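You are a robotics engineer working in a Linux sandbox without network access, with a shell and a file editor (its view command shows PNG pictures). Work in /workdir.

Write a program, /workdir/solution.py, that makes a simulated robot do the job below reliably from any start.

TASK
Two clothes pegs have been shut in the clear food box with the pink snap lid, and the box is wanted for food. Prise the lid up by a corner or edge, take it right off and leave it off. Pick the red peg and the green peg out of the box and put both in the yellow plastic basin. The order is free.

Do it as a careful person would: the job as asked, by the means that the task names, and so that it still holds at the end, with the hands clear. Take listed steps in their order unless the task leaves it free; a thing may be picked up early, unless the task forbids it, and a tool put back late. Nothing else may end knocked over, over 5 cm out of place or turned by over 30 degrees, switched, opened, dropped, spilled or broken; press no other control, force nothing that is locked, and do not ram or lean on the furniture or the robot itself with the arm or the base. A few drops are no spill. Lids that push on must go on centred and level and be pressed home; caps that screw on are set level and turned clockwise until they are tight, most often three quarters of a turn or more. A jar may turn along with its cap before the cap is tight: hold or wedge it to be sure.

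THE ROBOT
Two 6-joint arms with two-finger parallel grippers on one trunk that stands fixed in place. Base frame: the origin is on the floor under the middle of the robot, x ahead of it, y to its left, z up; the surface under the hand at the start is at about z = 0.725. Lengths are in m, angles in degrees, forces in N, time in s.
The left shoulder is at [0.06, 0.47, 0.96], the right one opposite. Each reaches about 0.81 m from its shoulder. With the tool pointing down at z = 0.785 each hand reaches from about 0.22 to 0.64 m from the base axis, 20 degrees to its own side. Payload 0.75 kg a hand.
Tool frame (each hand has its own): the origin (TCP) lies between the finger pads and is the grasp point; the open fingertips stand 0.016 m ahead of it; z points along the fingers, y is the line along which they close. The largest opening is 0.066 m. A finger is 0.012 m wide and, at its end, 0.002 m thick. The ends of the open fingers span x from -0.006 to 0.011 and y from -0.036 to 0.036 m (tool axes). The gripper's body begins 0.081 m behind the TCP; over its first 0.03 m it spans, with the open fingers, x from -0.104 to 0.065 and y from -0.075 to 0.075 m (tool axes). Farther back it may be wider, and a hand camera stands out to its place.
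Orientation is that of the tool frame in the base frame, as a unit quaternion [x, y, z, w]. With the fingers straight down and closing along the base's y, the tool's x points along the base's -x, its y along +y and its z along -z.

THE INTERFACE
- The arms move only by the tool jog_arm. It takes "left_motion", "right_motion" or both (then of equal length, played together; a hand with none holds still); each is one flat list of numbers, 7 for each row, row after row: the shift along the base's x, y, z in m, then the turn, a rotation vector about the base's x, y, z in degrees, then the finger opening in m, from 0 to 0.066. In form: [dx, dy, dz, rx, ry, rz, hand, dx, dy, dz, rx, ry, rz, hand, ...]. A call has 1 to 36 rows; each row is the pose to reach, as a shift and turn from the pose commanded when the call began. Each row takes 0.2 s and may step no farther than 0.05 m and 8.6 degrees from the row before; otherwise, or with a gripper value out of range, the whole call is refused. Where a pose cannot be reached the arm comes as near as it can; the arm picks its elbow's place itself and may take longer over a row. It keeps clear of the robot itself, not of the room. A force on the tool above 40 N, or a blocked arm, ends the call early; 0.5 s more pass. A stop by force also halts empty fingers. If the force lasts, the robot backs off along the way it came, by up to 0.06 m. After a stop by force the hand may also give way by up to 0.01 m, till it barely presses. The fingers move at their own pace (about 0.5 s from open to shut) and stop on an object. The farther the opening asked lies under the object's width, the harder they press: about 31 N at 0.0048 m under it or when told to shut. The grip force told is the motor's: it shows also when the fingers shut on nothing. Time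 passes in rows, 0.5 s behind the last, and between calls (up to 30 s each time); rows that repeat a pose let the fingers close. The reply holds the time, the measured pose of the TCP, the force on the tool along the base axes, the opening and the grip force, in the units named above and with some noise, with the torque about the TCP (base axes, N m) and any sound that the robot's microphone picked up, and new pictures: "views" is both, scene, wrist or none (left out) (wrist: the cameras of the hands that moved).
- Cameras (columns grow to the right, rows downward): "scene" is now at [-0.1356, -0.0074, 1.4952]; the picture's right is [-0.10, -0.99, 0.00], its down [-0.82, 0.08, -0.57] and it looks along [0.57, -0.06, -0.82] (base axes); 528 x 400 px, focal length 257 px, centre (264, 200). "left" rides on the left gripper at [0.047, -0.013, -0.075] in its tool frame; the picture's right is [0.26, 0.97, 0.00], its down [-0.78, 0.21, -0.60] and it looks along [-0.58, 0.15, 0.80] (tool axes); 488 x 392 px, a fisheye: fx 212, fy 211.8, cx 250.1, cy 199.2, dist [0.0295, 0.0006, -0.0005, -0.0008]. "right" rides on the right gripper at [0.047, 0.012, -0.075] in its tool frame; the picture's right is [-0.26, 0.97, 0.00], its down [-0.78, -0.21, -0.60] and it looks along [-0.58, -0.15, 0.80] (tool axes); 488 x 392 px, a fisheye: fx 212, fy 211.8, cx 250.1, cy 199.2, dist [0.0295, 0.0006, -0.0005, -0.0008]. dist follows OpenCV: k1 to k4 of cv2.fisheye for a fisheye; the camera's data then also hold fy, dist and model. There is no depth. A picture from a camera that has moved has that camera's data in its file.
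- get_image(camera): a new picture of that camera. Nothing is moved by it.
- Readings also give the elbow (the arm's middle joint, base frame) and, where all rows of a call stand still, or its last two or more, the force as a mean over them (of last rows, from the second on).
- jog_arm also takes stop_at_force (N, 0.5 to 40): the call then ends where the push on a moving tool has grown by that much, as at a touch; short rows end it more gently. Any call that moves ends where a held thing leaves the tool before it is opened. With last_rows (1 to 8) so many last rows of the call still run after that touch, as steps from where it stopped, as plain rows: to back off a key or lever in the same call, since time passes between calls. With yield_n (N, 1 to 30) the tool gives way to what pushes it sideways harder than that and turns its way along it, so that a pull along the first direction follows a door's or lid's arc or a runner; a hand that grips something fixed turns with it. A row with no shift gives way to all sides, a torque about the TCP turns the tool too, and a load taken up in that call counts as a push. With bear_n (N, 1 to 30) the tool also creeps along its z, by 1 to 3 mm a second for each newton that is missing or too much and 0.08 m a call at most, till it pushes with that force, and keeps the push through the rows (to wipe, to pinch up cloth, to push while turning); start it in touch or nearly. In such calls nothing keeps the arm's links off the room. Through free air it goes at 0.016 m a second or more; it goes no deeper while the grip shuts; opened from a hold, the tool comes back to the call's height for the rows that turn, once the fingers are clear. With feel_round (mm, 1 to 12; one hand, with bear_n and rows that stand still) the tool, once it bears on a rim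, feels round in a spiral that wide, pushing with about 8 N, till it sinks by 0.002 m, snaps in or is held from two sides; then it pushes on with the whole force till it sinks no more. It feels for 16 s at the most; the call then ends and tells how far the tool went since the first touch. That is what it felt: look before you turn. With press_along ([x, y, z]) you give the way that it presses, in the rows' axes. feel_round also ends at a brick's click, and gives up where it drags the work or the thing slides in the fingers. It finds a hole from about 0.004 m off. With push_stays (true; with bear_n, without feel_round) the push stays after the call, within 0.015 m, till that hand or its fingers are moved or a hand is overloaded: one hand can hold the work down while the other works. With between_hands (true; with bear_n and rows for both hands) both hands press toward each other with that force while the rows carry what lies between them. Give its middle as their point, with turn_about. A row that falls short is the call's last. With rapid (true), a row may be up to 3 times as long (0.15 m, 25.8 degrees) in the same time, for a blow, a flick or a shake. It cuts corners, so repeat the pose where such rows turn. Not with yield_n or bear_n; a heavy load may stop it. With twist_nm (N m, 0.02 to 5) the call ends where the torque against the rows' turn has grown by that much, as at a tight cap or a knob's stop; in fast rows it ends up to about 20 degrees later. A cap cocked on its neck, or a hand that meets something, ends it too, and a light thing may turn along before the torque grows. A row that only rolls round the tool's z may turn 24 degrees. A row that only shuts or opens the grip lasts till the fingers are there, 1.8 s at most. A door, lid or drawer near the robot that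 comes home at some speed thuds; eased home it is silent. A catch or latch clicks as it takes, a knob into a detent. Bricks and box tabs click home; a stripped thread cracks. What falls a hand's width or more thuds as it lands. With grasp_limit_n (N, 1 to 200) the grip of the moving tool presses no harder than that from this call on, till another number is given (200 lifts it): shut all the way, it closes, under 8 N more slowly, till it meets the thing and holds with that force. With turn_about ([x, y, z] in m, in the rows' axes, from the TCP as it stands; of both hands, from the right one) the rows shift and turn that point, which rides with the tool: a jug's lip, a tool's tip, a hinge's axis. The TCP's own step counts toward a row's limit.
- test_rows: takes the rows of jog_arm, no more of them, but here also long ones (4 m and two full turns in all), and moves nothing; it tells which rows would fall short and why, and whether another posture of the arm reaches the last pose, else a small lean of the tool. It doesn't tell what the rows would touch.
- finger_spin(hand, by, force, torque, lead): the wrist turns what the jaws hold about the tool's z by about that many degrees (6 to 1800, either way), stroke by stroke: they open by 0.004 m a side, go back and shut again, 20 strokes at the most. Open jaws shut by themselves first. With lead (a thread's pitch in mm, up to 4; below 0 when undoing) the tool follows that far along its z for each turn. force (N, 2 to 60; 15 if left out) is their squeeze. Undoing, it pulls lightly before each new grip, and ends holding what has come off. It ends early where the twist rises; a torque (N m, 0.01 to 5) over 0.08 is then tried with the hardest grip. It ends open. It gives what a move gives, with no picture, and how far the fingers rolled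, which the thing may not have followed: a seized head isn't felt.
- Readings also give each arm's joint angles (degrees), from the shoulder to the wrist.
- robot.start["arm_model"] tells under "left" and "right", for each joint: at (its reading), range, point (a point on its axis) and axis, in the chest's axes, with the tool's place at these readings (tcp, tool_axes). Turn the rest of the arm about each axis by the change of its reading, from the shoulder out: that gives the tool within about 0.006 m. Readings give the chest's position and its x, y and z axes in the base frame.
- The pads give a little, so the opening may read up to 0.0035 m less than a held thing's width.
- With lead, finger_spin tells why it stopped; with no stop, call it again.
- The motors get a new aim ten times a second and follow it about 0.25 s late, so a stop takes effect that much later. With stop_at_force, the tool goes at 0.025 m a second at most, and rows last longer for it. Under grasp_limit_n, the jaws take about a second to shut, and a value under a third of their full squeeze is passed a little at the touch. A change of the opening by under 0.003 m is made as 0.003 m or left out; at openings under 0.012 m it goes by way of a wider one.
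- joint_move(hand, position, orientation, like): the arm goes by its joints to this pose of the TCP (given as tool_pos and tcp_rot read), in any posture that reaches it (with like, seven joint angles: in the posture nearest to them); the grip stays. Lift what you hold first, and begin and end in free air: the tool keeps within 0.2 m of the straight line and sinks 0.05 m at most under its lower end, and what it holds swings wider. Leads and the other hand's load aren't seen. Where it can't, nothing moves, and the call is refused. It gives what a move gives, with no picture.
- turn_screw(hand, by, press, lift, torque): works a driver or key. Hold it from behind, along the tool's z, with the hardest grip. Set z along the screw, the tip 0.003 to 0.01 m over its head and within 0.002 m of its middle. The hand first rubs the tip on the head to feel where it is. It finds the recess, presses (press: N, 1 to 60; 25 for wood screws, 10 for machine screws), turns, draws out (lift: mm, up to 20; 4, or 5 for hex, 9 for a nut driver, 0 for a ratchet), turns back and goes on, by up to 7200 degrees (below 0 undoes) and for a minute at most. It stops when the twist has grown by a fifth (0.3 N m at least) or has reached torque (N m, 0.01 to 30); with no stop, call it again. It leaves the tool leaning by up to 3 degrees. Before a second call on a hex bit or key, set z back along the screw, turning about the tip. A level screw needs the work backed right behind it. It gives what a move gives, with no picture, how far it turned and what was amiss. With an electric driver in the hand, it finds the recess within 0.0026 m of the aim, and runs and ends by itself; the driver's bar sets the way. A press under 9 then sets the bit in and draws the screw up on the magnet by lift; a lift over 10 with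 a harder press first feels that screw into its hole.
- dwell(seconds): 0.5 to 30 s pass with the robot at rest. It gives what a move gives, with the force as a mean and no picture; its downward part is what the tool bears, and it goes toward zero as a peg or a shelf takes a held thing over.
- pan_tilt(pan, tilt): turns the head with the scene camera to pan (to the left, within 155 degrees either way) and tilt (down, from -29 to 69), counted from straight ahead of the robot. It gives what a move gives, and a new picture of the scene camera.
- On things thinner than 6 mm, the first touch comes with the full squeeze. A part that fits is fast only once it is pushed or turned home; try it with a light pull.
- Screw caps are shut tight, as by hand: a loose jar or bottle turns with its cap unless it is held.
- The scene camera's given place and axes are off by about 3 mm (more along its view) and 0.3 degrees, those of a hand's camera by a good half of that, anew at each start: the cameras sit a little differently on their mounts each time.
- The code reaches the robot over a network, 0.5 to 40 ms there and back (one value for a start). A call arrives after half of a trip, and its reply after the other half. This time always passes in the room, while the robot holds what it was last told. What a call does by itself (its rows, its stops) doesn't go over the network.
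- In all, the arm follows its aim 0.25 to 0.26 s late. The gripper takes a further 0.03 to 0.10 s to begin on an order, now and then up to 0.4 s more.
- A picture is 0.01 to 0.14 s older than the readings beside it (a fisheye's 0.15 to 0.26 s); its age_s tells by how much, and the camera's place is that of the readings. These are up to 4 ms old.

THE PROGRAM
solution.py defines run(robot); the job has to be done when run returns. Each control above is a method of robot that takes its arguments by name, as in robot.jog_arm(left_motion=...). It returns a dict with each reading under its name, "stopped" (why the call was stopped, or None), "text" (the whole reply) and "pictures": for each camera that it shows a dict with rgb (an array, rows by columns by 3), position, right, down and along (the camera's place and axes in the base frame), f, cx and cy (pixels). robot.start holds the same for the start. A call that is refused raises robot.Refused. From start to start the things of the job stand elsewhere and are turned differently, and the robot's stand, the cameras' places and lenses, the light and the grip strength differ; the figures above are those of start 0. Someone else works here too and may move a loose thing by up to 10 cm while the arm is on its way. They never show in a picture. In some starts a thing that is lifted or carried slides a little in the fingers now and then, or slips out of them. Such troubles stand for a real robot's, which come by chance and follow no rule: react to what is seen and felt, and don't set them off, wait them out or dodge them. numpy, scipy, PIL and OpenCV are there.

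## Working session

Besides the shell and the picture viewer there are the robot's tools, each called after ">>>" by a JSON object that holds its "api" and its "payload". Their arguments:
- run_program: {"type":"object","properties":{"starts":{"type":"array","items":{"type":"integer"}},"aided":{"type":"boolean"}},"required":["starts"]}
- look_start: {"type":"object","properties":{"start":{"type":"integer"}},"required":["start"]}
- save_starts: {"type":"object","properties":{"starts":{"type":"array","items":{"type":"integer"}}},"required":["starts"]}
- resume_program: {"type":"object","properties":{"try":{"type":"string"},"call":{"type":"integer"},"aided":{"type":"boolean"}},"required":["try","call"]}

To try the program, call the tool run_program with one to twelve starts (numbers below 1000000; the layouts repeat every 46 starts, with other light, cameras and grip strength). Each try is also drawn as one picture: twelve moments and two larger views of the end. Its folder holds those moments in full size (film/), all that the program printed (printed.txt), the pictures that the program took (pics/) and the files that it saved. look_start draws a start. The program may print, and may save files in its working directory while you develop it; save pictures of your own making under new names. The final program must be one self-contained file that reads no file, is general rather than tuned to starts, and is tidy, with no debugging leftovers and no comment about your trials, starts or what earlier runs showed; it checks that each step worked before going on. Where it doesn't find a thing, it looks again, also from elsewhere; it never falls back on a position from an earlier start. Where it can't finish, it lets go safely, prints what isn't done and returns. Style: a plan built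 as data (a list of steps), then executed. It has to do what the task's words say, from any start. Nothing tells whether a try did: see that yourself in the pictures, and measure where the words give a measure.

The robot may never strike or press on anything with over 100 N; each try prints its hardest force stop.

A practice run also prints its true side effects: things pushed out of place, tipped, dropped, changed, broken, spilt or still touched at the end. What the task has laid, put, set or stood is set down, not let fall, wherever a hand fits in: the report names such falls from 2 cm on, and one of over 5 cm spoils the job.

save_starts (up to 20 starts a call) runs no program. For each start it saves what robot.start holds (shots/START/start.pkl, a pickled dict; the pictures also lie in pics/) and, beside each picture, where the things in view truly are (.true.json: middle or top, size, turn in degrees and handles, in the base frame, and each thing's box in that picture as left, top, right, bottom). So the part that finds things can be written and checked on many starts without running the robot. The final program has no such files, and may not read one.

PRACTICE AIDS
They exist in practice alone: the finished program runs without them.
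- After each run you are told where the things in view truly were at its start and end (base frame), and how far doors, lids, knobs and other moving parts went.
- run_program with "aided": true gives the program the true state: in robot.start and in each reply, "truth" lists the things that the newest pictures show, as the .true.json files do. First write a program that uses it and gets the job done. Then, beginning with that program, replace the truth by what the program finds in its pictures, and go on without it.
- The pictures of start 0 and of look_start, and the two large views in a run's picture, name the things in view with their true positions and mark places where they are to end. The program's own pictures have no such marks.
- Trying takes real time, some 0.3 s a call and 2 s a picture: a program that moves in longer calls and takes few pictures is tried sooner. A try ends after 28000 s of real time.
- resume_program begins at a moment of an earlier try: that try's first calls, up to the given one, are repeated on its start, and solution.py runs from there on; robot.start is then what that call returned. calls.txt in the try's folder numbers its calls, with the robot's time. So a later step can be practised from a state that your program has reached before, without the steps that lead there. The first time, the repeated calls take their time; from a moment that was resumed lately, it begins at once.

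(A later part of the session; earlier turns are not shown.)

```bash
cd /workdir && sed -n 420,830p dev/main.py
```

```text
    """A tool pose drawn back along the fingers."""
    return Pose(tool.at([0, 0, -height]), tool.rotation)


class Arm:
    def __init__(self, job, side):
        self.job, self.side = job, side
        self.chain = Chain(job.robot.start, side)
        self.opening = WIDEST
        self.play = Chain.PLAY.mean(axis=0)
        self.load = None  # the name of what the fingers hold
        self.held = None  # the pose of a held peg in the tool frame
        self.sag = 0.012  # how much higher the fingertips read than they are
        self.mirror = np.array([1, np.sign(self.chain.shoulder[1]), 1])
        self.rest = self.chain.shoulder + self.mirror * [0.26, 0.1, 0.03]

    def read(self, name):
        return self.job.reply[f"{self.side}_{name}"]

    @property
    def tool(self):
        return Pose(np.array(self.read("tool_pos")), Rotation.from_quat(self.read("tcp_rot")).as_matrix())

    @property
    def tip(self):
        return self.tool.at(TIP)

    @property
    def angles(self):
        return np.array(self.read("joint angles"))[Chain.JOINTS]

    @property
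    def efforts(self):
        """The joints' torques beyond those that bear the arm."""
        return -self.chain.levers(self.angles) @ np.r_[self.read("wrist_force"), self.read("torque")]

    def can_reach(self, *tools, bend=1):
        return all(self.chain.posture(tool, bend) is not None for tool in tools)

    def command(self, control, aimed, **arguments):
        """Make a call that aims the first three joints at these angles, and note how far they trail."""
        self.job.call(control, **arguments)
        self.play = np.clip(aimed - self.chain.arm_angles(self.tool), *Chain.PLAY)

    def motion(self, moves):
        return {f"{self.side}_motion": np.ravel([[*move, self.opening] for move in moves]).tolist()}

    def play_rows(self, moves, aimed):
        self.command("jog_arm", aimed, **self.motion(moves))

    def jog(self, move, pace=0.035, hold=0):
        """Shift and turn the command, after taking up the play of the joints that have to reverse."""
        start, end = self.tool, self.tool.moved(move)
        change = self.chain.arm_angles(end) - self.chain.arm_angles(start)
        play = np.select([change < -0.12, change > 0.12], Chain.PLAY, self.play)
        first, last = (start.move_to(self.chain.swung(tool, play - self.play)) for tool in (start, end))
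        count = int(min(32, 1 + max(np.linalg.norm(move[:3]) / pace, np.linalg.norm(move[3:]) / 7)))
        self.play_rows([*np.linspace(first, last, count + 1), *[last] * hold], self.chain.arm_angles(end) + play)

    def reach(self, tool, tries=1, near=0.0015, **style):
        """Command what is missing to the pose, again and again: the soft joints stop short of a command."""
        for _ in range(tries):
            self.jog(self.tool.move_to(tool), **style)
            if np.linalg.norm(tool.at(TIP) - self.tip) < near:
                break

    def slide(self, shift, **style):
        self.reach(Pose(self.tool.position + shift, self.tool.rotation), **style)

    def sink(self, tool):
        """Lower the hand to a pose and on till it touches down, then take its weight off; tells whether it did."""
        pressed = 0
        for overrun in np.arange(0.005, 0.04, 0.007):
            goal = Pose(tool.position - overrun * UP, tool.rotation)
            self.reach(goal, pace=0.006)
            short = self.tool.position[2] - goal.position[2]
            pressed += max(short, 0)
            if short > 0.004:
                self.slide(pressed * UP)
                return True
        return False

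    def overhead(self, tool, bend):
        """A pose at the clear height over this one, drawn in as far as the arm's length asks."""
        inward = unit((self.chain.shoulder - tool.position) * [1, 1, 0])
        raised = tool.position + max(0, CLEAR_Z - tool.position[2]) * UP
        poses = [Pose(raised + draw * inward, tool.rotation) for draw in np.arange(0, 0.13, 0.02)]
        return next((pose for pose in poses if self.can_reach(pose, bend=bend)), poses[0])

    def swing(self, tool, bend):
        posture = self.chain.posture(tool, bend)
        if posture is None:
            raise Setback(f"the {self.side} arm does not reach there")
        self.command("joint_move", posture[:3], hand=self.side, position=tool.position.tolist(),
                     orientation=Rotation.from_matrix(tool.rotation).as_quat().tolist(),
                     like=np.insert(posture, 2, 0).tolist())

    def travel(self, tool, bend=1):
        """Go to a pose in free air by way of the clear height, in two legs if there is no direct way."""
        if self.tool.position[2] < CLEAR_Z - 0.03:
            self.reach(self.overhead(self.tool, np.sign(self.angles[4])))
        high = self.overhead(tool, bend)
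        try:
            self.swing(high, bend)
        except Refusal:
            halfway = np.r_[(self.tool.position + high.position)[:2] / 2, CLEAR_Z + 0.04]
            self.swing(Pose(halfway, aim(bearing(halfway - self.chain.shoulder), 60)), 1)
            self.swing(high, bend)
        self.reach(tool, tries=2, near=0.008)

    def park(self):
        if apart(self.tool.position, self.rest) > 0.05:
            self.travel(Pose(self.rest, aim(0, 90)))

    def grip(self, opening):
        self.opening = opening
        self.jog(STILL, hold=2)

    def holds(self, least, most):
        return self.opening == 0 and least < self.read("opening") < most

    def upright(self, point, headings, most_lean):
        """An orientation with the fingers down on a point, at the first heading that the wrist can roll to.

        The hand leans toward the shoulder as far as it takes to keep the elbow bent:
        in a stretched arm the joints' friction reads as a large force.
        """
        across = unit(np.cross(point - self.chain.shoulder, UP))
        for heading in headings:
            for lean in [*range(BEST_LEAN, most_lean + 1, 3), *range(BEST_LEAN - 3, -7, -3)]:
                tool = tool_pose(point, turn(lean * across) @ aim(heading, 90))
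                posture = self.chain.posture(tool, 1)
                if (posture is not None and posture[2] > 72 - 0.6 * lean and abs(posture[5] - self.angles[5]) < 170
                        and self.can_reach(hover(tool, -0.02), hover(tool, 0.12))):
                    return tool.rotation
        return None

    def look(self):
        self.jog(STILL)
        picture = self.job.picture("get_image", self.side, camera=self.side)
        finger = FINGER + [0, self.read("opening") / 2, 0]
        picture.hide([self.tool.at(finger * [1, side, 1]) for side in (-1, 1)])
        if self.load in PEGS:
            picture.hide([self.tool.at(self.held.at(np.vstack(PEG_BODIES)))])
        return picture


# ----------------------------------------------------------------------- job

HEAD_VIEWS = [(8, 52), (-20, 48), (30, 48), (0, 64)]  # pan and tilt
HEAD_SPREAD = (30, 30, 4, 3, 3, 15)  # how far off a guess may be, in millimetres and degrees
LOOSE_SPREAD = (50, 50, 40, 10, 10, 30)
HAND_SPREAD = (30, 30, 30, 6, 6, 10)
CLOSE_SPREAD = (8, 8, 8, 2, 2, 4)
BASIN_SPREAD = (30, 30, 20, 2, 2, 1)
PEG_SPREAD = (30, 30, 30, 1.5, 1.5, 30)


class Job:
    """The robot, its last readings and what is known of the things."""

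    def __init__(self, robot):
        self.robot, self.reply = robot, robot.start
        self.gains = {name: white_balance(data["rgb"]) for name, data in robot.start["pictures"].items()}
        self.arms = self.left, self.right = Arm(self, "left"), Arm(self, "right")
        self.box = self.lid = self.basin = self.table = None
        self.lid_state = "shut"  # then "loose", then "lifted"
        self.prise_count = 0
        self.shifted = np.zeros(2)  # how far the box has been pushed from its place, in its own axes
        self.pegs = {}  # where each was last seen or let go
        self.missed = {colour: [] for colour in PEGS}  # places where it has since been sought in vain

    def send(self, control, **arguments):
        """Make a call and listen for the lid."""
        try:
            reply = getattr(self.robot, control)(**arguments)
        except self.robot.Refused as refusal:
            raise Refusal(f"{control} was refused: {refusal}") from None
        heard = str(reply.get("heard"))
        if self.lid_state == "shut" and "pop" in heard:
            self.lid_state = "loose"
        elif "snap" in heard and (self.lid_state == "loose" or self.left.load == "lid"):
            self.lid_state = "shut"
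        return reply

    def call(self, control, **arguments):
        self.reply = self.send(control, **arguments)
        if self.reply["stopped"]:
            raise Setback(self.reply["stopped"])

    def picture(self, control, name, **arguments):
        return Picture(self.send(control, **arguments)["pictures"][name], self.gains[name])

    def head_views(self):
        for arm in self.arms:
            arm.park()
        for pan, tilt in HEAD_VIEWS:
            yield self.picture("pan_tilt", "scene", pan=pan, tilt=tilt)

    def jog_both(self, aims, changes):
        """Change the aims of the joints of both arms at once."""
        left, right = (arm.motion([arm.chain.move(angles, share * change) for share in (0.35, 0.7, 1, 1, 1)])
                       for arm, angles, change in zip(self.arms, aims, changes))
        self.call("jog_arm", **left, **right)


def survey(job):
    """Find the lid, the basin and the bare table with the head camera."""
    middle = np.array([0.5, 0.0, 0.0])
    on_box = job.lid_state != "lifted"
    height, spread = (LID_Z, HEAD_SPREAD) if on_box else (BASIN_RIM_Z, LOOSE_SPREAD)
    lid = basin = None
    for picture in job.head_views():
        basin = basin or find(picture, BASIN, Pose(middle + BASIN_RIM_Z * UP, LEVEL), HEAD_SPREAD, 0.6)
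        lid = lid or find(picture, LID, Pose(middle + height * UP, LEVEL), spread, 0.9)
        if basin and lid:
            job.box = lid.levelled() if on_box else job.box
            job.lid, job.basin, job.table = lid, basin, TableMap(picture, job.box.position)
            return
    raise Setback("the lid and the basin are not both in sight")


# ------------------------------------------------------------------- the lid
# Places are given in the lid's frame, whose y axis runs along the box toward the left hand.
# They are those of the left hand; the right hand takes their mirror image.

# A way to hold the hand, the point of the fingers that is aimed, and the bend of the wrist.
Touch = namedtuple("Touch", "rotation tip bend", defaults=(TIP, 1))


def backing(slant, pitch):
    """The wide open hand with the edge of its lower pad flat against the end wall."""
    fingers = aim(slant - 90, pitch)[:, 2]
    rotation = frame(fingers, np.cross(fingers, [0, 1, 0]))
    return Touch(rotation, np.array([0.004, -WIDEST / 2 * np.sign(rotation[2, 1]), 0.016]))


def prising(slant, pitch):
    """The hand with the corner of its lower pad on the end wall; the fingers' shells would slide there."""
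    fingers = aim(slant - 90, pitch)[:, 2]
    rotation = frame(fingers, np.array([0, 1, -0.1])) @ turn(-3 * UP)
    return Touch(rotation, np.array([-0.001, 0, 0.016]), -1)


BACKINGS = [backing(slant, pitch) for pitch in (36, 32, 28) for slant in (10, 0, 20, 30, 40)]
BACK_PATH = [(-0.02, 0.12, 0.07), (0, 0.10, 0.01), (0, 0.086, -0.027), (0, 0.0735, -0.027)]
PRISES = [prising(slant, 14) for slant in (34, 26, 42, 18, 50)]
PRISE_PATH = [(-0.01, 0.14, 0.075), (0, 0.11, 0.048), (0.003, 0.094, -0.017), (0.003, 0.0755, -0.017)]
PINCHES = [Touch(aim(-90, 10, roll)) for roll in (90, 270)]
PINCH_PATH = [(0, 0.13, 0.06), (0, 0.10, 0.004), (0, 0.072, 0.004)]
WALLS = (0.052, 0.074)  # how far the long walls and the end walls are from the middle
CLAMP_FORCE = 26
CLAMP_SHARES = np.array([[1, 1, 0.9, 1, 1, 1], [1, 1.2, 0.65, 1, 1, 1]])  # of the joints' loads; friction bears the rest
LAY_PATH = [(0.06, 22), (0.04, 30), (0.022, 38), (0.012, 44)]  # height of the fingertips, pitch


class Route(namedtuple("Route", "arm touch path")):
    """The places that a hand passes on its way to the box."""

    def pose(self, lid, stage):
        mirror = self.arm.mirror
        rotation = lid.rotation @ (self.touch.rotation * np.outer(mirror, mirror))
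        return tool_pose(lid.at(mirror * self.path[stage]), rotation, mirror * self.touch.tip)

    def begin(self, lid, opening):
        self.arm.opening = opening
        self.arm.travel(self.pose(lid, 0), self.touch.bend)


def route_to(arm, lid, touches, path):
    """The route with the first of the touches that the arm reaches, or None."""
    for touch in touches:
        route = Route(arm, touch, path)
        poses = [route.pose(lid, stage) for stage in range(len(path))]
        if arm.can_reach(arm.overhead(poses[0], touch.bend), *poses, bend=touch.bend):
            return route
    return None


def need_route(arm, lid, touches, path):
    route = route_to(arm, lid, touches, path)
    if route is None:
        raise Setback(f"the {arm.side} hand does not reach the box")
    return route


def see_lid(arm, expected, spread, within):
    lid = find(arm.look(), LID, expected, spread, within)
    if lid is None:
        raise Setback(f"the {arm.side} hand does not see the lid where it was")
    return lid


def follow_box(job):
    """Look where the hands have left the box."""
    before = job.box
    survey(job)
    job.shifted += before.local(job.box.position)[:2]


def shift_box(job, axis, distance):
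    """Push the box along one of its axes, with the two left fingertips apart so that it goes straight."""
    left, way = job.left, np.sign(distance) * LEVEL[axis]
    wall = -WALLS[axis] * way
    path = [wall - 0.036 * way + 0.05 * UP, wall - 0.026 * way - 0.03 * UP, wall + abs(distance) * way - 0.03 * UP]
    push = need_route(left, job.lid, [Touch(aim(bearing(way), pitch, roll))
                                      for pitch in (55, 62, 48) for roll in (180, 0)], path)
    push.begin(job.lid, 0.036)
    lid = see_lid(left, job.lid, HAND_SPREAD, 0.05)
    left.reach(push.pose(lid, 1), tries=3, near=0.003, pace=0.015)
    left.reach(push.pose(lid, 2), tries=2, near=0.003, pace=0.005)
    left.slide(-0.015 * lid.rotation @ way)
    left.reach(hover(left.tool, 0.05))
    follow_box(job)


def prise_routes(job, lid):
    """Routes of the prising and the backing hand, for each way round that is in reach and clear of the basin."""
    ways = [(route_to(priser, lid, PRISES, PRISE_PATH), route_to(backer, lid, BACKINGS, BACK_PATH))
            for priser, backer in (job.arms, job.arms[::-1])]
    return [(prise, back) for prise, back in ways if prise and back
            and apart(prise.pose(lid, 2).at([0, 0, -0.1]), job.basin.position) > 0.14]


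def bring_in_reach(job):
    """Push the box toward the right hand if that cannot get to it.

    Before a long push it is drawn in, which keeps the left hand clear of what the box stands on.
    """
    for _ in range(4):
        distance = next((distance for distance in np.arange(0, 0.2, 0.005)
                         if prise_routes(job, Pose(job.lid.at([0, -distance, 0]), job.lid.rotation))), None)
        if distance is None:
            break
        if distance == 0:
            return
        if distance > 0.02 and job.shifted[0] > -0.01:
            shift_box(job, 0, -np.clip(0.55 * distance, 0.02, 0.035))
        else:
            shift_box(job, 1, -distance - 0.009)
    raise Setback("the box is out of the right hand's reach")


def squeeze(job):
    """The force between the hands along the box, from the efforts of the turrets, which rub least."""
    levers = [-arm.mirror[1] * arm.chain.levers(arm.angles)[0, :2] for arm in job.arms]
    return np.linalg.solve(levers, [arm.efforts[0] for arm in job.arms]) @ job.box.rotation[:2, 1]


def clamp_box(job):
    """Press the hands toward each other; returns the joints' aims and the changes that end the pressure.

    The turrets make up the force and keep the hands from sliding along the walls.  In the right arm,
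    which is the more stretched, every move jolts the force reading, so the left one finishes alone.
    """
    def span():
        return job.box.local(job.left.tip) - job.box.local(job.right.tip)

    first_span, last = span(), 0
    aims = first_aims = np.array([arm.angles + np.r_[arm.play, 0, 0, 0] for arm in job.arms])
    for stage, force in enumerate(CLAMP_FORCE * np.array([0.15, 0.4, 0.7, 1, 1, 1, 1])):
        slip, gap, _ = span() - first_span
        lack = force - squeeze(job)
        if abs(slip) > 0.018 or gap < -0.016:
            job.jog_both(aims, first_aims - aims)
            raise Setback("the box does not stay between the hands")
        if force == last and lack < 1.5:
            break
        changes = np.zeros((2, 6))
        for arm, shares, change in zip(job.arms, CLAMP_SHARES, changes):
            levers = arm.chain.levers(arm.angles)[:, :3] @ job.box.rotation[:, 1]
            torques = -arm.mirror[1] * levers * shares
            if force > last:
                wanted = np.r_[lack * torques[0], (force - last) * torques[1:]]
                wanted[1:3] += (last * torques - arm.efforts)[1:3] / (stage + 1.5)
                wanted[0] -= 0.35 * slip / levers[0] * Chain.STIFFNESS[0]
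            else:
                wanted = 1.5 * lack * torques * (arm is job.left)
            change[:] = np.degrees(wanted / Chain.STIFFNESS)
        job.jog_both(aims, changes)
        aims, last = aims + changes, force
    return aims, first_aims - aims


def prise_lid(job):
    """Clamp the box endwise between the hands and spread the fingers of one under the lid's edge.

    The lower finger holds the wall down while the upper one lifts the lid.
    """
    if job.lid_state != "shut":
        return
    bring_in_reach(job)
    ways = prise_routes(job, job.lid)
    prise, back = ways[job.prise_count // 2 % len(ways)]
    prise.begin(job.lid, 0.008)
    back.begin(job.lid, WIDEST)

    lid = see_lid(back.arm, job.lid, HAND_SPREAD, 0.05)
    back.arm.reach(back.pose(lid, 1), tries=2, near=0.005)
    lid = see_lid(back.arm, lid, CLOSE_SPREAD, 0.02)
    for stage in (2, 3):
        back.arm.reach(back.pose(lid, stage), tries=2, near=0.003, pace=0.012)

    lid = see_lid(prise.arm, job.lid, HAND_SPREAD, 0.05)
    prise.arm.reach(prise.pose(lid, 1), tries=3, near=0.002, pace=0.012)
    lid = see_lid(prise.arm, lid, HAND_SPREAD, 0.02)
    lid = Pose(lid.at([0, 0, -0.003 * (job.prise_count % 2)]), lid.rotation)
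    job.prise_count += 1
    for stage in (2, 3):
        prise.arm.reach(prise.pose(lid, stage), tries=3, near=0.002, pace=0.012)
```

```bash
cd /workdir && sed -n 830,1250p dev/main.py
```

```text
    release = clamp_box(job)
    for opening in (0.022, 0.032, 0.044):
        if job.lid_state == "shut":
            prise.arm.grip(opening)
    prise.arm.grip(prise.arm.opening + 0.007)  # a lid that has only just let go would snap back
    job.jog_both(*release)
    for arm, distance in ((prise.arm, 0.03), (back.arm, 0.015)):
        arm.slide(distance * arm.mirror[1] * job.box.rotation[:, 1], tries=2, near=0.005, pace=0.008)
    back.arm.reach(hover(back.arm.tool, 0.05), tries=2, near=0.015, pace=0.015)
    follow_box(job)
    if job.lid_state == "shut":
        raise Setback("the lid did not pop")


def return_box(job):
    for _ in range(2):
        if np.linalg.norm(job.shifted) > 0.037:
            axis = np.argmax(np.abs(job.shifted))
            shift_box(job, axis, -job.shifted[axis])


def lay_poses(place, roll):
    """Tool poses that lay a lid, held by its end, down on the table at a level pose."""
    return [tool_pose(place.at([0, 0.07, height]), place.rotation @ aim(-90, pitch, roll))
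            for height, pitch in LAY_PATH]


def lid_place(job, roll):
    """The nearest stretch of bare table that has room for the lid and the hand behind it."""
    footprint = np.vstack([ring(0.058, 0.08, 0, 5), [(0, y, 0) for y in np.arange(-0.06, 0.17, 0.02)]])
    places = [Pose(np.array([job.box.position[0] + x, job.box.position[1] + y, TABLE_Z]), turn(heading * UP))
              for x in np.arange(-0.14, 0.15, 0.02) for y in np.arange(0.2, 0.45, 0.02) for heading in (0, 25)]

    def cost(place):
        room = min(job.table.room_at(place.at(footprint)).min(), 0.03)
        return apart(place.position, job.box.position) + 0.002 * place.heading - 10 * room

    for place in sorted(places, key=cost):
        if job.left.can_reach(*lay_poses(Pose(place.position + job.left.sag * UP, place.rotation), roll)):
            return Pose(place.position + job.left.sag * UP, place.rotation)
    raise Setback("there is no place for the lid")


def lay_lid(job):
    """Set the held lid's far end on the table, then ease the grip and tip the hand out from under it."""
    left = job.left
    roll = 90 if left.tool.rotation[2, 1] > 0 else 270
    place = lid_place(job, roll)
    first, *rest = lay_poses(place, roll)
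    left.reach(Pose(first.position + max(0.05, left.tip[2] - first.at(TIP)[2]) * UP, first.rotation), pace=0.025)
    left.reach(first, tries=3, near=0.003, pace=0.012)
    left.load = None
    left.grip(0.016)
    for pose in rest:
        left.reach(pose, pace=0.006)
    left.grip(0.026)
    left.slide(0.03 * place.rotation[:, 1] + 0.006 * UP, pace=0.008)


def lift_lid(job):
    """Pinch the loose lid by its end and lift it clear of the box."""
    left = job.left
    pinch = need_route(left, job.lid, PINCHES, PINCH_PATH)
    pinch.begin(job.lid, 0.032)
    lid = see_lid(left, job.lid, HAND_SPREAD, 0.05)
    if job.lid_state == "loose":
        left.sag = lid.position[2] - LID_Z - 0.002
    left.reach(pinch.pose(lid, 1), tries=3, near=0.002, pace=0.02)
    left.reach(pinch.pose(lid, 2), tries=3, near=0.002, pace=0.006)
    left.grip(0)
    if job.lid_state == "shut" or not left.holds(0.004, 0.016):
        left.grip(0.032)
        raise Setback("the fingers did not get the loose lid")
    left.load, job.lid_state = "lid", "lifted"
    left.slide(0.06 * UP, tries=2, near=0.01, pace=0.01)


def lid_is_off(job):
    x, y, _ = np.abs(job.box.local(job.lid.position))
    return job.lid_state == "lifted" and (x > 0.13 or y > 0.17 or job.lid.position[2] < BOX_FLOOR_Z + 0.01)


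def remove_lid(job):
    if not job.left.load:
        if lid_is_off(job):
            return
        prise_lid(job)
        return_box(job)
        lift_lid(job)
    lay_lid(job)
    survey(job)
    if not lid_is_off(job):
        raise Setback("the lid is still at the box")


# ------------------------------------------------------------------ the pegs

EASY_LEAN, BASIN_LEAN, MOST_LEAN = 24, 33, 45


def near_headings(heading):
    return [heading + change for change in (0, 30, -30, 60, -60, 90, -90)]


def box_floor(job):
    return job.box.position + (BOX_FLOOR_Z - LID_Z) * UP


def basin_floor(basin):
    return basin.position - BASIN_DEPTH * UP


def serves(arm, point, lean):
    return arm.upright(point, near_headings(0), lean) is not None


def nearest_arm(job, point):
    return min(job.arms, key=lambda arm: apart(arm.chain.shoulder, point))


def patches(picture, colour, z, near):
    """Rough poses of the patches of a peg's colour that are no larger than a peg, the nearest first."""
    found = []
    for blob in picture.blobs(PEGS[colour], least=3 if picture.fisheye is None else 25):
        points = picture.on_level(np.argwhere(blob)[:, ::-1], z)
        if np.ptp(points, axis=0).max() < 0.1:
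            found.append(blob_poses(picture, PEGS[colour], blob, z)[0])
    return sorted(found, key=lambda peg: apart(peg.position, near))


def expect_peg(job, colour):
    """Where to look for a peg: where it last was or, failing that, where the head camera sees its colour."""
    in_box = Pose(box_floor(job) + PEG_HEIGHT / 2 * UP, job.box.rotation)
    last, missed = job.pegs.get(colour, in_box), job.missed[colour]
    if not missed:
        return last

    def untried(places):
        return [place for place in places if apart(place.position, last.position) < 0.5
                and all(apart(place.position, other) > 0.04 for other in missed)]

    for picture in job.head_views():
        for place in untried(patches(picture, colour, TABLE_Z + 0.025, last.position)):
            return place
    return (untried([Pose(basin_floor(job.basin), LEVEL), in_box]) + [last])[0]


def go_over(job, arm, point, heading, height):
    """Send a free hand to look down on a point, with the other one out of its way."""
    for other in job.arms:
        if other is not arm:
            other.park()
    rotation = arm.upright(point, near_headings((heading + 90) % 180 - 90), MOST_LEAN)
    if rotation is None:
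        raise Setback(f"the {arm.side} hand does not reach there")
    arm.travel(hover(tool_pose(point, rotation), height))


def grasp_pose(arm, peg, other):
    """Fingers across the peg between its spring and its nose, where they best clear the other peg."""
    def clearance(offset):
        if other is None:
            return 0
        fingers = peg.at([(offset + x, y, 0) for x in (-0.009, 0, 0.009) for y in (-0.014, 0.014)])
        limbs = other.at([(x, side * (0.005 - min(x, 0) / 5), 0)
                          for x in np.linspace(-0.031, 0.031, 21) for side in (-1, 1)])
        return min(0.006, min(apart(finger, limb) for finger in fingers for limb in limbs))

    offset = max((0.007, 0.01, 0.013, 0.016, 0.019), key=clearance)
    point = peg.levelled().at([offset, 0, -PEG_HEIGHT / 2])
    headings = sorted((peg.heading, peg.heading + 180), key=lambda h: -aim(h, 90)[:, 0] @ arm.tool.rotation[:, 0])
    rotation = arm.upright(point, headings, MOST_LEAN)
    if rotation is None:
        raise Setback(f"the {arm.side} hand does not reach the peg")
    return tool_pose(point, rotation)


def pick_peg(job, arm, colour, expected):
    """Come down on a peg in stages, looking anew at each, pinch it and lift it."""
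    other_colour, = set(PEGS) - {colour}
    arm.opening = 0.026
    go_over(job, arm, expected.position, expected.heading, 0.12)
    peg, other = expected, None
    for height, within in ((0.08, 0.2), (0.025, 0.025), (0.025, 0.012)):
        picture = arm.look()
        peg = find(picture, PEGS[colour], peg.levelled(), PEG_SPREAD, within)
        if peg is None:
            job.missed[colour].append(expected.position)
            raise Setback(f"the {arm.side} hand does not see the {colour} peg where it was")
        job.pegs[colour], job.missed[colour] = peg, []
        other = find(picture, PEGS[other_colour], other or peg, PEG_SPREAD, 0.07) or other
        grasp = grasp_pose(arm, peg, other)
        arm.reach(hover(grasp, height), tries=3, near=0.002, pace=0.015)
    arm.sink(grasp)
    arm.grip(0)
    if not arm.holds(0.004, 0.019):
        arm.grip(0.026)
        raise Setback(f"the fingers did not get the {colour} peg")
    arm.load, arm.held = colour, grasp.inverse().carry(peg)
    floor = BOX_FLOOR_Z if apart(peg.position, job.box.position) < 0.13 else TABLE_Z
    arm.sag = np.clip(arm.tip[2] - floor, -0.005, 0.03)
    arm.reach(hover(arm.tool, 0.085), tries=2, near=0.01, pace=0.015)


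def setting_pose(arm, point, rotation):
    """The tool pose that has the middle of the held peg over a point, with the fingertips at its height."""
    return tool_pose(point + rotation @ (TIP - arm.held.position) * [1, 1, 0], rotation)


def carry(arm, point, height):
    """Take the held peg over a point at a safe height; returns the hand's orientation there."""
    rotation = arm.upright(point, near_headings(bearing(-arm.tool.rotation[:, 0])), MOST_LEAN)
    if rotation is None:
        raise Setback(f"the {arm.side} hand does not reach the place for the peg")
    above = hover(setting_pose(arm, point, rotation), height)
    safe = max(above.position[2], LID_Z + 0.06)
    if arm.tool.position[2] < safe - 0.02:
        arm.slide((safe - arm.tool.position[2]) * UP)
    arm.reach(Pose(np.r_[above.position[:2], safe], rotation), tries=2, near=0.01, pace=0.025)
    return rotation


def set_down(job, arm, point, rotation):
    """Lower the held peg till it touches down at about this point, let go and draw back."""
    tool = setting_pose(arm, point, rotation)
    arm.reach(hover(tool, 0.03), tries=3, near=0.003, pace=0.015)
    if not arm.sink(tool):
        raise Setback("the peg did not touch down")
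    job.pegs[arm.load], arm.load = arm.tool.carry(arm.held), None
    arm.grip(0.024)
    arm.reach(hover(arm.tool, 0.025), pace=0.008)
    arm.reach(hover(arm.tool, 0.09), tries=2, near=0.015)


def put_on_table(job, arm):
    """Lay the held peg on bare table where both hands reach it."""
    points = job.table.points[::2, ::2].reshape(-1, 3)
    stretch = np.max([np.linalg.norm((points - other.chain.shoulder)[:, :2], axis=1) for other in job.arms], axis=0)
    crowding = np.maximum(0.07 - job.table.room_at(points), 0)
    crowding += np.maximum(0.2 - np.linalg.norm((points - job.box.position)[:, :2], axis=1), 0)
    spot = points[np.argmin(np.maximum(stretch, 0.58) + 0.05 * stretch + 3 * crowding)] + arm.sag * UP
    set_down(job, arm, spot, carry(arm, spot, 0.1))


def see_basin(arm, expected, within):
    picture = arm.look()
    basin = find(picture, BASIN, expected.levelled(), BASIN_SPREAD, within)
    if basin is None:
        raise Setback(f"the {arm.side} hand does not see the basin where it was")
    floor = basin_floor(basin)
    inside = {colour for colour in PEGS if colour != arm.load
              and any(apart(peg.position, floor) < 0.055 for peg in patches(picture, colour, floor[2] + 0.01, floor))}
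    return basin, inside


def put_in_basin(job, arm):
    colour = arm.load
    carry(arm, basin_floor(job.basin), 0.15)
    basin, _ = see_basin(arm, job.basin, 0.05)
    rotation = carry(arm, basin_floor(basin), 0.12)
    aside = (0.012 if colour == "green" else -0.012) * rotation[:, 1] * [1, 1, 0]
    arm.reach(hover(setting_pose(arm, basin_floor(basin) + aside, rotation), 0.08), tries=2, near=0.005, pace=0.02)
    basin, _ = see_basin(arm, basin, 0.025)
    set_down(job, arm, basin_floor(basin) + aside, rotation)
    if colour not in see_basin(arm, basin, 0.1)[1]:
        raise Setback(f"the {colour} peg is not seen in the basin")


def pegs_in_basin(job):
    arm = nearest_arm(job, job.basin.position)
    arm.opening = WIDEST
    go_over(job, arm, basin_floor(job.basin), 0, 0.13)
    return see_basin(arm, job.basin, 0.05)[1]


def move_peg(job, colour):
    """Take a peg to the basin, handing it on by way of the table if one arm cannot do it all."""
    basin = basin_floor(job.basin)
    for _ in range(3):
        arm = next((arm for arm in job.arms if arm.load == colour), None)
        if arm is None:
            peg = expect_peg(job, colour)
            if apart(peg.position, basin) < 0.1 and colour in pegs_in_basin(job):
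                return
            arm = nearest_arm(job, basin)
            if not serves(arm, peg.position, EASY_LEAN if apart(peg.position, job.box.position) < 0.13 else BASIN_LEAN):
                arm = nearest_arm(job, peg.position)
            pick_peg(job, arm, colour, peg)
        if arm is nearest_arm(job, basin) or serves(arm, basin, BASIN_LEAN):
            put_in_basin(job, arm)
            return
        put_on_table(job, arm)
    raise Setback(f"the {colour} peg did not get to the basin")


def check_pegs(job):
    """Look into the basin once more and fetch a peg that is not there."""
    for colour in set(PEGS) - pegs_in_basin(job):
        move_peg(job, colour)
        raise Setback(f"the {colour} peg had to be fetched again")


# ------------------------------------------------------------------ the plan

def clear_hands(job):
    for arm in job.arms:
        arm.park()


def regroup(job):
    """After a setback: note what was lost, draw the hands back the way they came and take a fresh look."""
    for arm in job.arms:
        if arm.load and not arm.holds(0.003, 0.02):
            if arm.load in PEGS:
                job.pegs[arm.load] = Pose(np.r_[arm.tip[:2], BOX_FLOOR_Z], LEVEL)
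            arm.load = None
        if arm.load == "lid":
            return
        if arm.tip[2] < LID_Z + 0.03:
            arm.reach(hover(arm.tool, 0.05), tries=2, near=0.015, pace=0.015)
    survey(job)


def let_go(job):
    """Set down whatever is still held and draw the hands back."""
    for arm in job.arms:
        if arm.load == "lid":
            lay_lid(job)
        elif arm.load:
            put_on_table(job, arm)
    clear_hands(job)


Step = namedtuple("Step", "title action arguments tries")

PLAN = [
    Step("find the box and the basin", survey, (), 2),
    Step("prise the lid up", prise_lid, (), 7),
    Step("push the box back", return_box, (), 3),
    Step("take the lid off", remove_lid, (), 6),
    Step("put the green peg in the basin", move_peg, ("green",), 8),
    Step("put the red peg in the basin", move_peg, ("red",), 8),
    Step("check the basin", check_pegs, (), 4),
    Step("clear the hands", clear_hands, (), 2),
]
GIVE_UP = Step("let go", let_go, (), 3)


def carry_out(job, step):
    for attempt in range(step.tries):
        try:
            if attempt:
                regroup(job)
            step.action(job, *step.arguments)
            return True
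        except Setback as setback:
            print(f"{step.title}: {setback}")
    return False


def run(robot):
    job = Job(robot)
    for index, step in enumerate(PLAN):
        if not carry_out(job, step):
            carry_out(job, GIVE_UP)
            print("Not done:", "; ".join(step.title for step in PLAN[index:]))
            return
    print("Done: the lid is off and both pegs are in the basin.")
```

```bash
cd /workdir && cat dev/wrap.py && cat dev/h11.py && cat dev/mk2.sh dev/mk4.sh && ls runs | tail -8
```

```text
# ---- development logging
import pickle as _pickle, time as _time
np.set_printoptions(precision=3, suppress=True, linewidth=220)
_find, _call, _picture = find, Job.call, Job.picture
_state = dict(n=0, truth=None)
def _mm(v): return (np.asarray(v) * 1000).round().astype(int).tolist()
def find(picture, shape, guess, spread, within):
    t = _time.process_time(); pose = _find(picture, shape, guess, spread, within)
    _pickle.dump(dict(n=picture.n, shape=shape.name, guess=tuple(guess), spread=spread, within=within, pose=pose and tuple(pose)), open('finds.pkl', 'ab'))
    print(f"   FIND #{picture.n} {shape.name}", pose and (_mm(pose.position), rotvec_of(pose.rotation).round(1).tolist(), 'moved', _mm(pose.position - guess.position)), round(_time.process_time() - t, 1))
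    return pose
def _log_call(self, control, **a):
    try: _call(self, control, **a)
    finally:
        R = self.reply
        for side in ([a['hand']] if 'hand' in a else [k[:-7] for k in a if k.endswith('_motion')]):
            arm = self.left if side == 'left' else self.right
            m = a.get(side + '_motion')
            import inspect
            who = [f.function for f in inspect.stack()[1:9] if f.function not in ('jog', 'play_rows', 'command', 'reach', 'carry_out', 'run', '<genexpr>')][:2]
            print(f"[{R['clock']}] {'<'.join(who)} {side[0]}", 'JM' if m is None else _mm(m[-7:-4]), '->', _mm(arm.tip), 'F', np.round(arm.read('wrist_force')).astype(int).tolist(), arm.read('opening'), 'q', arm.angles.round().astype(int).tolist() if m is None else '', R.get('heard') or '', R['stopped'] or '', *[l[l.find('(row'):][:90] for l in R['text'].splitlines() if 'out of reach' in l])
def _log_picture(self, control, name, **a):
    r = self.send(control, **a); p = Picture(r['pictures'][name], self.gains[name]); _state['n'] += 1; p.n = _state['n']
    side = name if name != 'scene' else 'left'
    _pickle.dump(dict(pic=r['pictures'][name], gains=self.gains[name], name=name, read={k: v for k, v in self.reply.items() if k not in ('pictures', 'text')}, truth=r.get('truth')), open(f'p{p.n:02d}.pkl', 'wb'))
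    T = r.get('truth') or []
    print(f"  PIC #{p.n} {name}", ' | '.join(f"{t['name'].split()[-1]} {_mm(t['centre'])} {t.get('yaw'):.0f} {t.get('tilt')}" for t in T if t['name'] in ('lid', 'food box', 'plastic basin', 'clothes peg')))
    return p
Job.call, Job.picture = _log_call, _log_picture
def peek(job, name='left', tag=''):
    r = job.robot.get_image(camera=name); T = r.get('truth') or []
    print(f"  PEEK {tag}", ' | '.join(f"{t['name'].split()[-1]} {_mm(t['centre'])} {t.get('yaw'):.0f} {t.get('tilt')}" for t in T if t['name'] in ('lid', 'food box')),
          *[f"{a.side[0]} {_mm(a.tip)} F {np.round(a.read('wrist_force')).astype(int).tolist()}" for a in job.arms])
import builtins as _b
def print(*a, **k):
    with open('log.txt', 'a') as f: _b.print(*a, file=f)
    if not str(a[0]).startswith(('[', '  ', 'PEEK')): _b.print(*a)
_MODEL = {'left': {'at': [44.19, 22.69, 0.0, 79.33, 0.0, 78.6, 44.02], 'range': [[-175.0, 175.0], [-104.0, 70.0], [0.0, 0.0], [2.0, 178.0], [-175.0, 175.0], [-105.0, 126.0], [-175.0, 175.0]], 'point': [[0.06, 0.47, -0.048], [0.06, 0.47, 0.0], [0.06, 0.47, 0.0], [0.1824, 0.351, 0.2538], [0.3226, 0.2147, 0.2122], [0.3927, 0.1465, 0.1913], [0.3919, 0.1473, 0.0866]], 'axis': [[0.0, 0.0, -1.0], [0.6971, 0.717, 0.0], [0.0, 0.0, 0.0], [0.6971, 0.717, 0.0], [-0.7013, 0.6818, 0.2082], [0.6971, 0.717, 0.0001], [0.0077, -0.0076, 0.9999]], 'slides': [False, False, False, False, False, False, False], 'tcp': [0.3913, 0.148, -0.0084], 'tool_axes': [[-1.0, 0.0022, 0.007], [0.0023, 1.0, 0.0076], [-0.0069, 0.0076, -0.9999]]}, 'right': {'at': [41.0, 9.61, 0.0, 89.81, 0.01, 81.16, 40.82], 'range': [[-175.0, 175.0], [-104.0, 70.0], [0.0, 0.0], [2.0, 178.0], [-175.0, 175.0], [-105.0, 126.0], [-175.0, 175.0]], 'point': [[0.06, -0.47, -0.0481], [0.06, -0.47, 0.0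], [0.06, -0.47, 0.0], [0.1421, -0.3986, 0.2858], [0.291, -0.2692, 0.2531], [0.3655, -0.2045, 0.2367], [0.3647, -0.2052, 0.132]], 'axis': [[0.0, 0.0, 1.0], [-0.656, 0.7548, 0.0], [0.0, 0.0, 0.0], [-0.656, 0.7548, 0.0], [0.7446, 0.6472, -0.1637], [-0.656, 0.7548, 0.0001], [-0.0078, -0.0066, -0.9999]], 'slides': [False, False, False, False, False, False, False], 'tcp': [0.364, -0.2058, 0.037], 'tool_axes': [[-1.0, -0.0021, 0.007], [-0.0022, 1.0, -0.0066], [-0.007, -0.0066, -1.0]]}}
_init = Job.__init__
def _resume_init(self, robot):
    if 'arm_model' not in robot.start:
        robot.start['arm_model'] = _MODEL
        robot.start.setdefault('chest position', [0, 0, 0.96]); robot.start.setdefault('chest axes', np.eye(3).tolist())
        robot.start['pictures'] = {n: robot.get_image(camera=n)['pictures'][n] for n in ('left', 'right', 'scene')}
    _init(self, robot)
Job.__init__ = _resume_init


_clamp = clamp_box
def clamp_box(job, *a):
    undo = _clamp(job, *a)
    print('  CLAMP', round(squeeze(job)), [np.round(a.read('wrist_force')).tolist() for a in job.arms])
    return undo
def tt(job):
    D = {t['name']: t for t in job.robot.get_image(camera='scene')['truth']}
    return D.get('lid'), D.get('food box')
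def rel(job):
    l, b = tt(job)
    if not l or not b: return f"z{l and round(1000*l['centre'][2])-816}t{l and l['tilt']}y{l and l['yaw']}"
    return f"y{b['yaw']-90:.0f}t{b['tilt']}+{round(1000*(l['centre'][2]-b['centre'][2]))-27}"
OUT = []
_clamp2 = clamp_box
_jb = Job.jog_both
TR = []
def _jb2(self, *a):
    try: _jb(self, *a)
    finally: TR.append((self.left.tip - self.right.tip, np.linalg.norm(self.right.read('wrist_force'))))
Job.jog_both = _jb2
def clamp_box(job):
    z = job.right.tip[2]; s0 = job.left.tip - job.right.tip; TR.clear()
    try: return _clamp2(job)
    finally:
        OUT.append(f"n{len(TR)} s{_mm([t[0][0]-s0[0] for t in TR])} R{max(t[1] for t in TR):.0f} z{round(1000*(job.right.tip[2]-z)):+d} F{squeeze(job):.0f} {rel(job)}".replace(', ',','))
_grip = Arm.grip
def _g(self, o):
    before = self.job.lid_state
    _grip(self, o)
    OUT.append(f"{round(1000*self.read('opening'))}" + (':' + rel(self.job) if self.job.lid_state == 'loose' else 'x'))
Arm.grip = _g
_send = Job.send
def _s(self, control, **a):
    import inspect
    before = self.lid_state; r = _send(self, control, **a)
    if before == 'loose' and self.lid_state == 'shut':
        where = [f.function for f in inspect.stack()[1:10] if f.function in ('grip', 'jog_both', 'slide', 'park', 'prise_lid', 'press', 'regroup')][0]
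        if where != 'press': OUT.append('SNAP@' + where + ''.join(k[0] for k in a))
    return r
Job.send = _s
def press(job):
    l = job.left; rot = l.upright(job.lid.position, near_headings(0), 45); l.opening = 0
    l.travel(hover(tool_pose(job.lid.position, rot), 0.07))
    lid = see_lid(l, job.lid, HAND_SPREAD, 0.05)
    l.reach(hover(tool_pose(lid.position, rot), 0.02), tries=2)
    p = l.tool
    for k in range(6):
        try: l.reach(tool_pose(lid.position - 0.012 * UP, rot), pace=0.01)
        except Setback: pass
        if job.lid_state == 'shut': break
    l.reach(hover(p, 0.03), tries=3)
    survey(job)
def test(job):
    global AFTER
    for k, after in enumerate(VARIANTS):
        AFTER = after
        job.prise_count = 0; OUT.clear()
        try:
            prise_lid(job); OUT.append('ok')
            OUT.append(f"{_mm(job.box.position)[:2]}{job.box.heading:.0f}".replace(' ', ''))
            if k < len(VARIANTS) - 1: press(job)
        except Setback as e:
            OUT.append(str(e)[:32]); regroup(job)
        print(k, *OUT)
        if job.lid_state != 'shut': break
VARIANTS = [[]]*3
PLAN = [Step("find", survey, (), 1), Step("test", test, (), 1)]
cd /workdir; cat dev/main.py dev/wrap.py > solution.py
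cd /workdir; cat dev/main.py dev/wrap.py dev/h0.py dev/$1.py > solution.py
066_start44
066_start45
066_start8
067_start17
067_start31
067_start36
067_start44
067_start8
```

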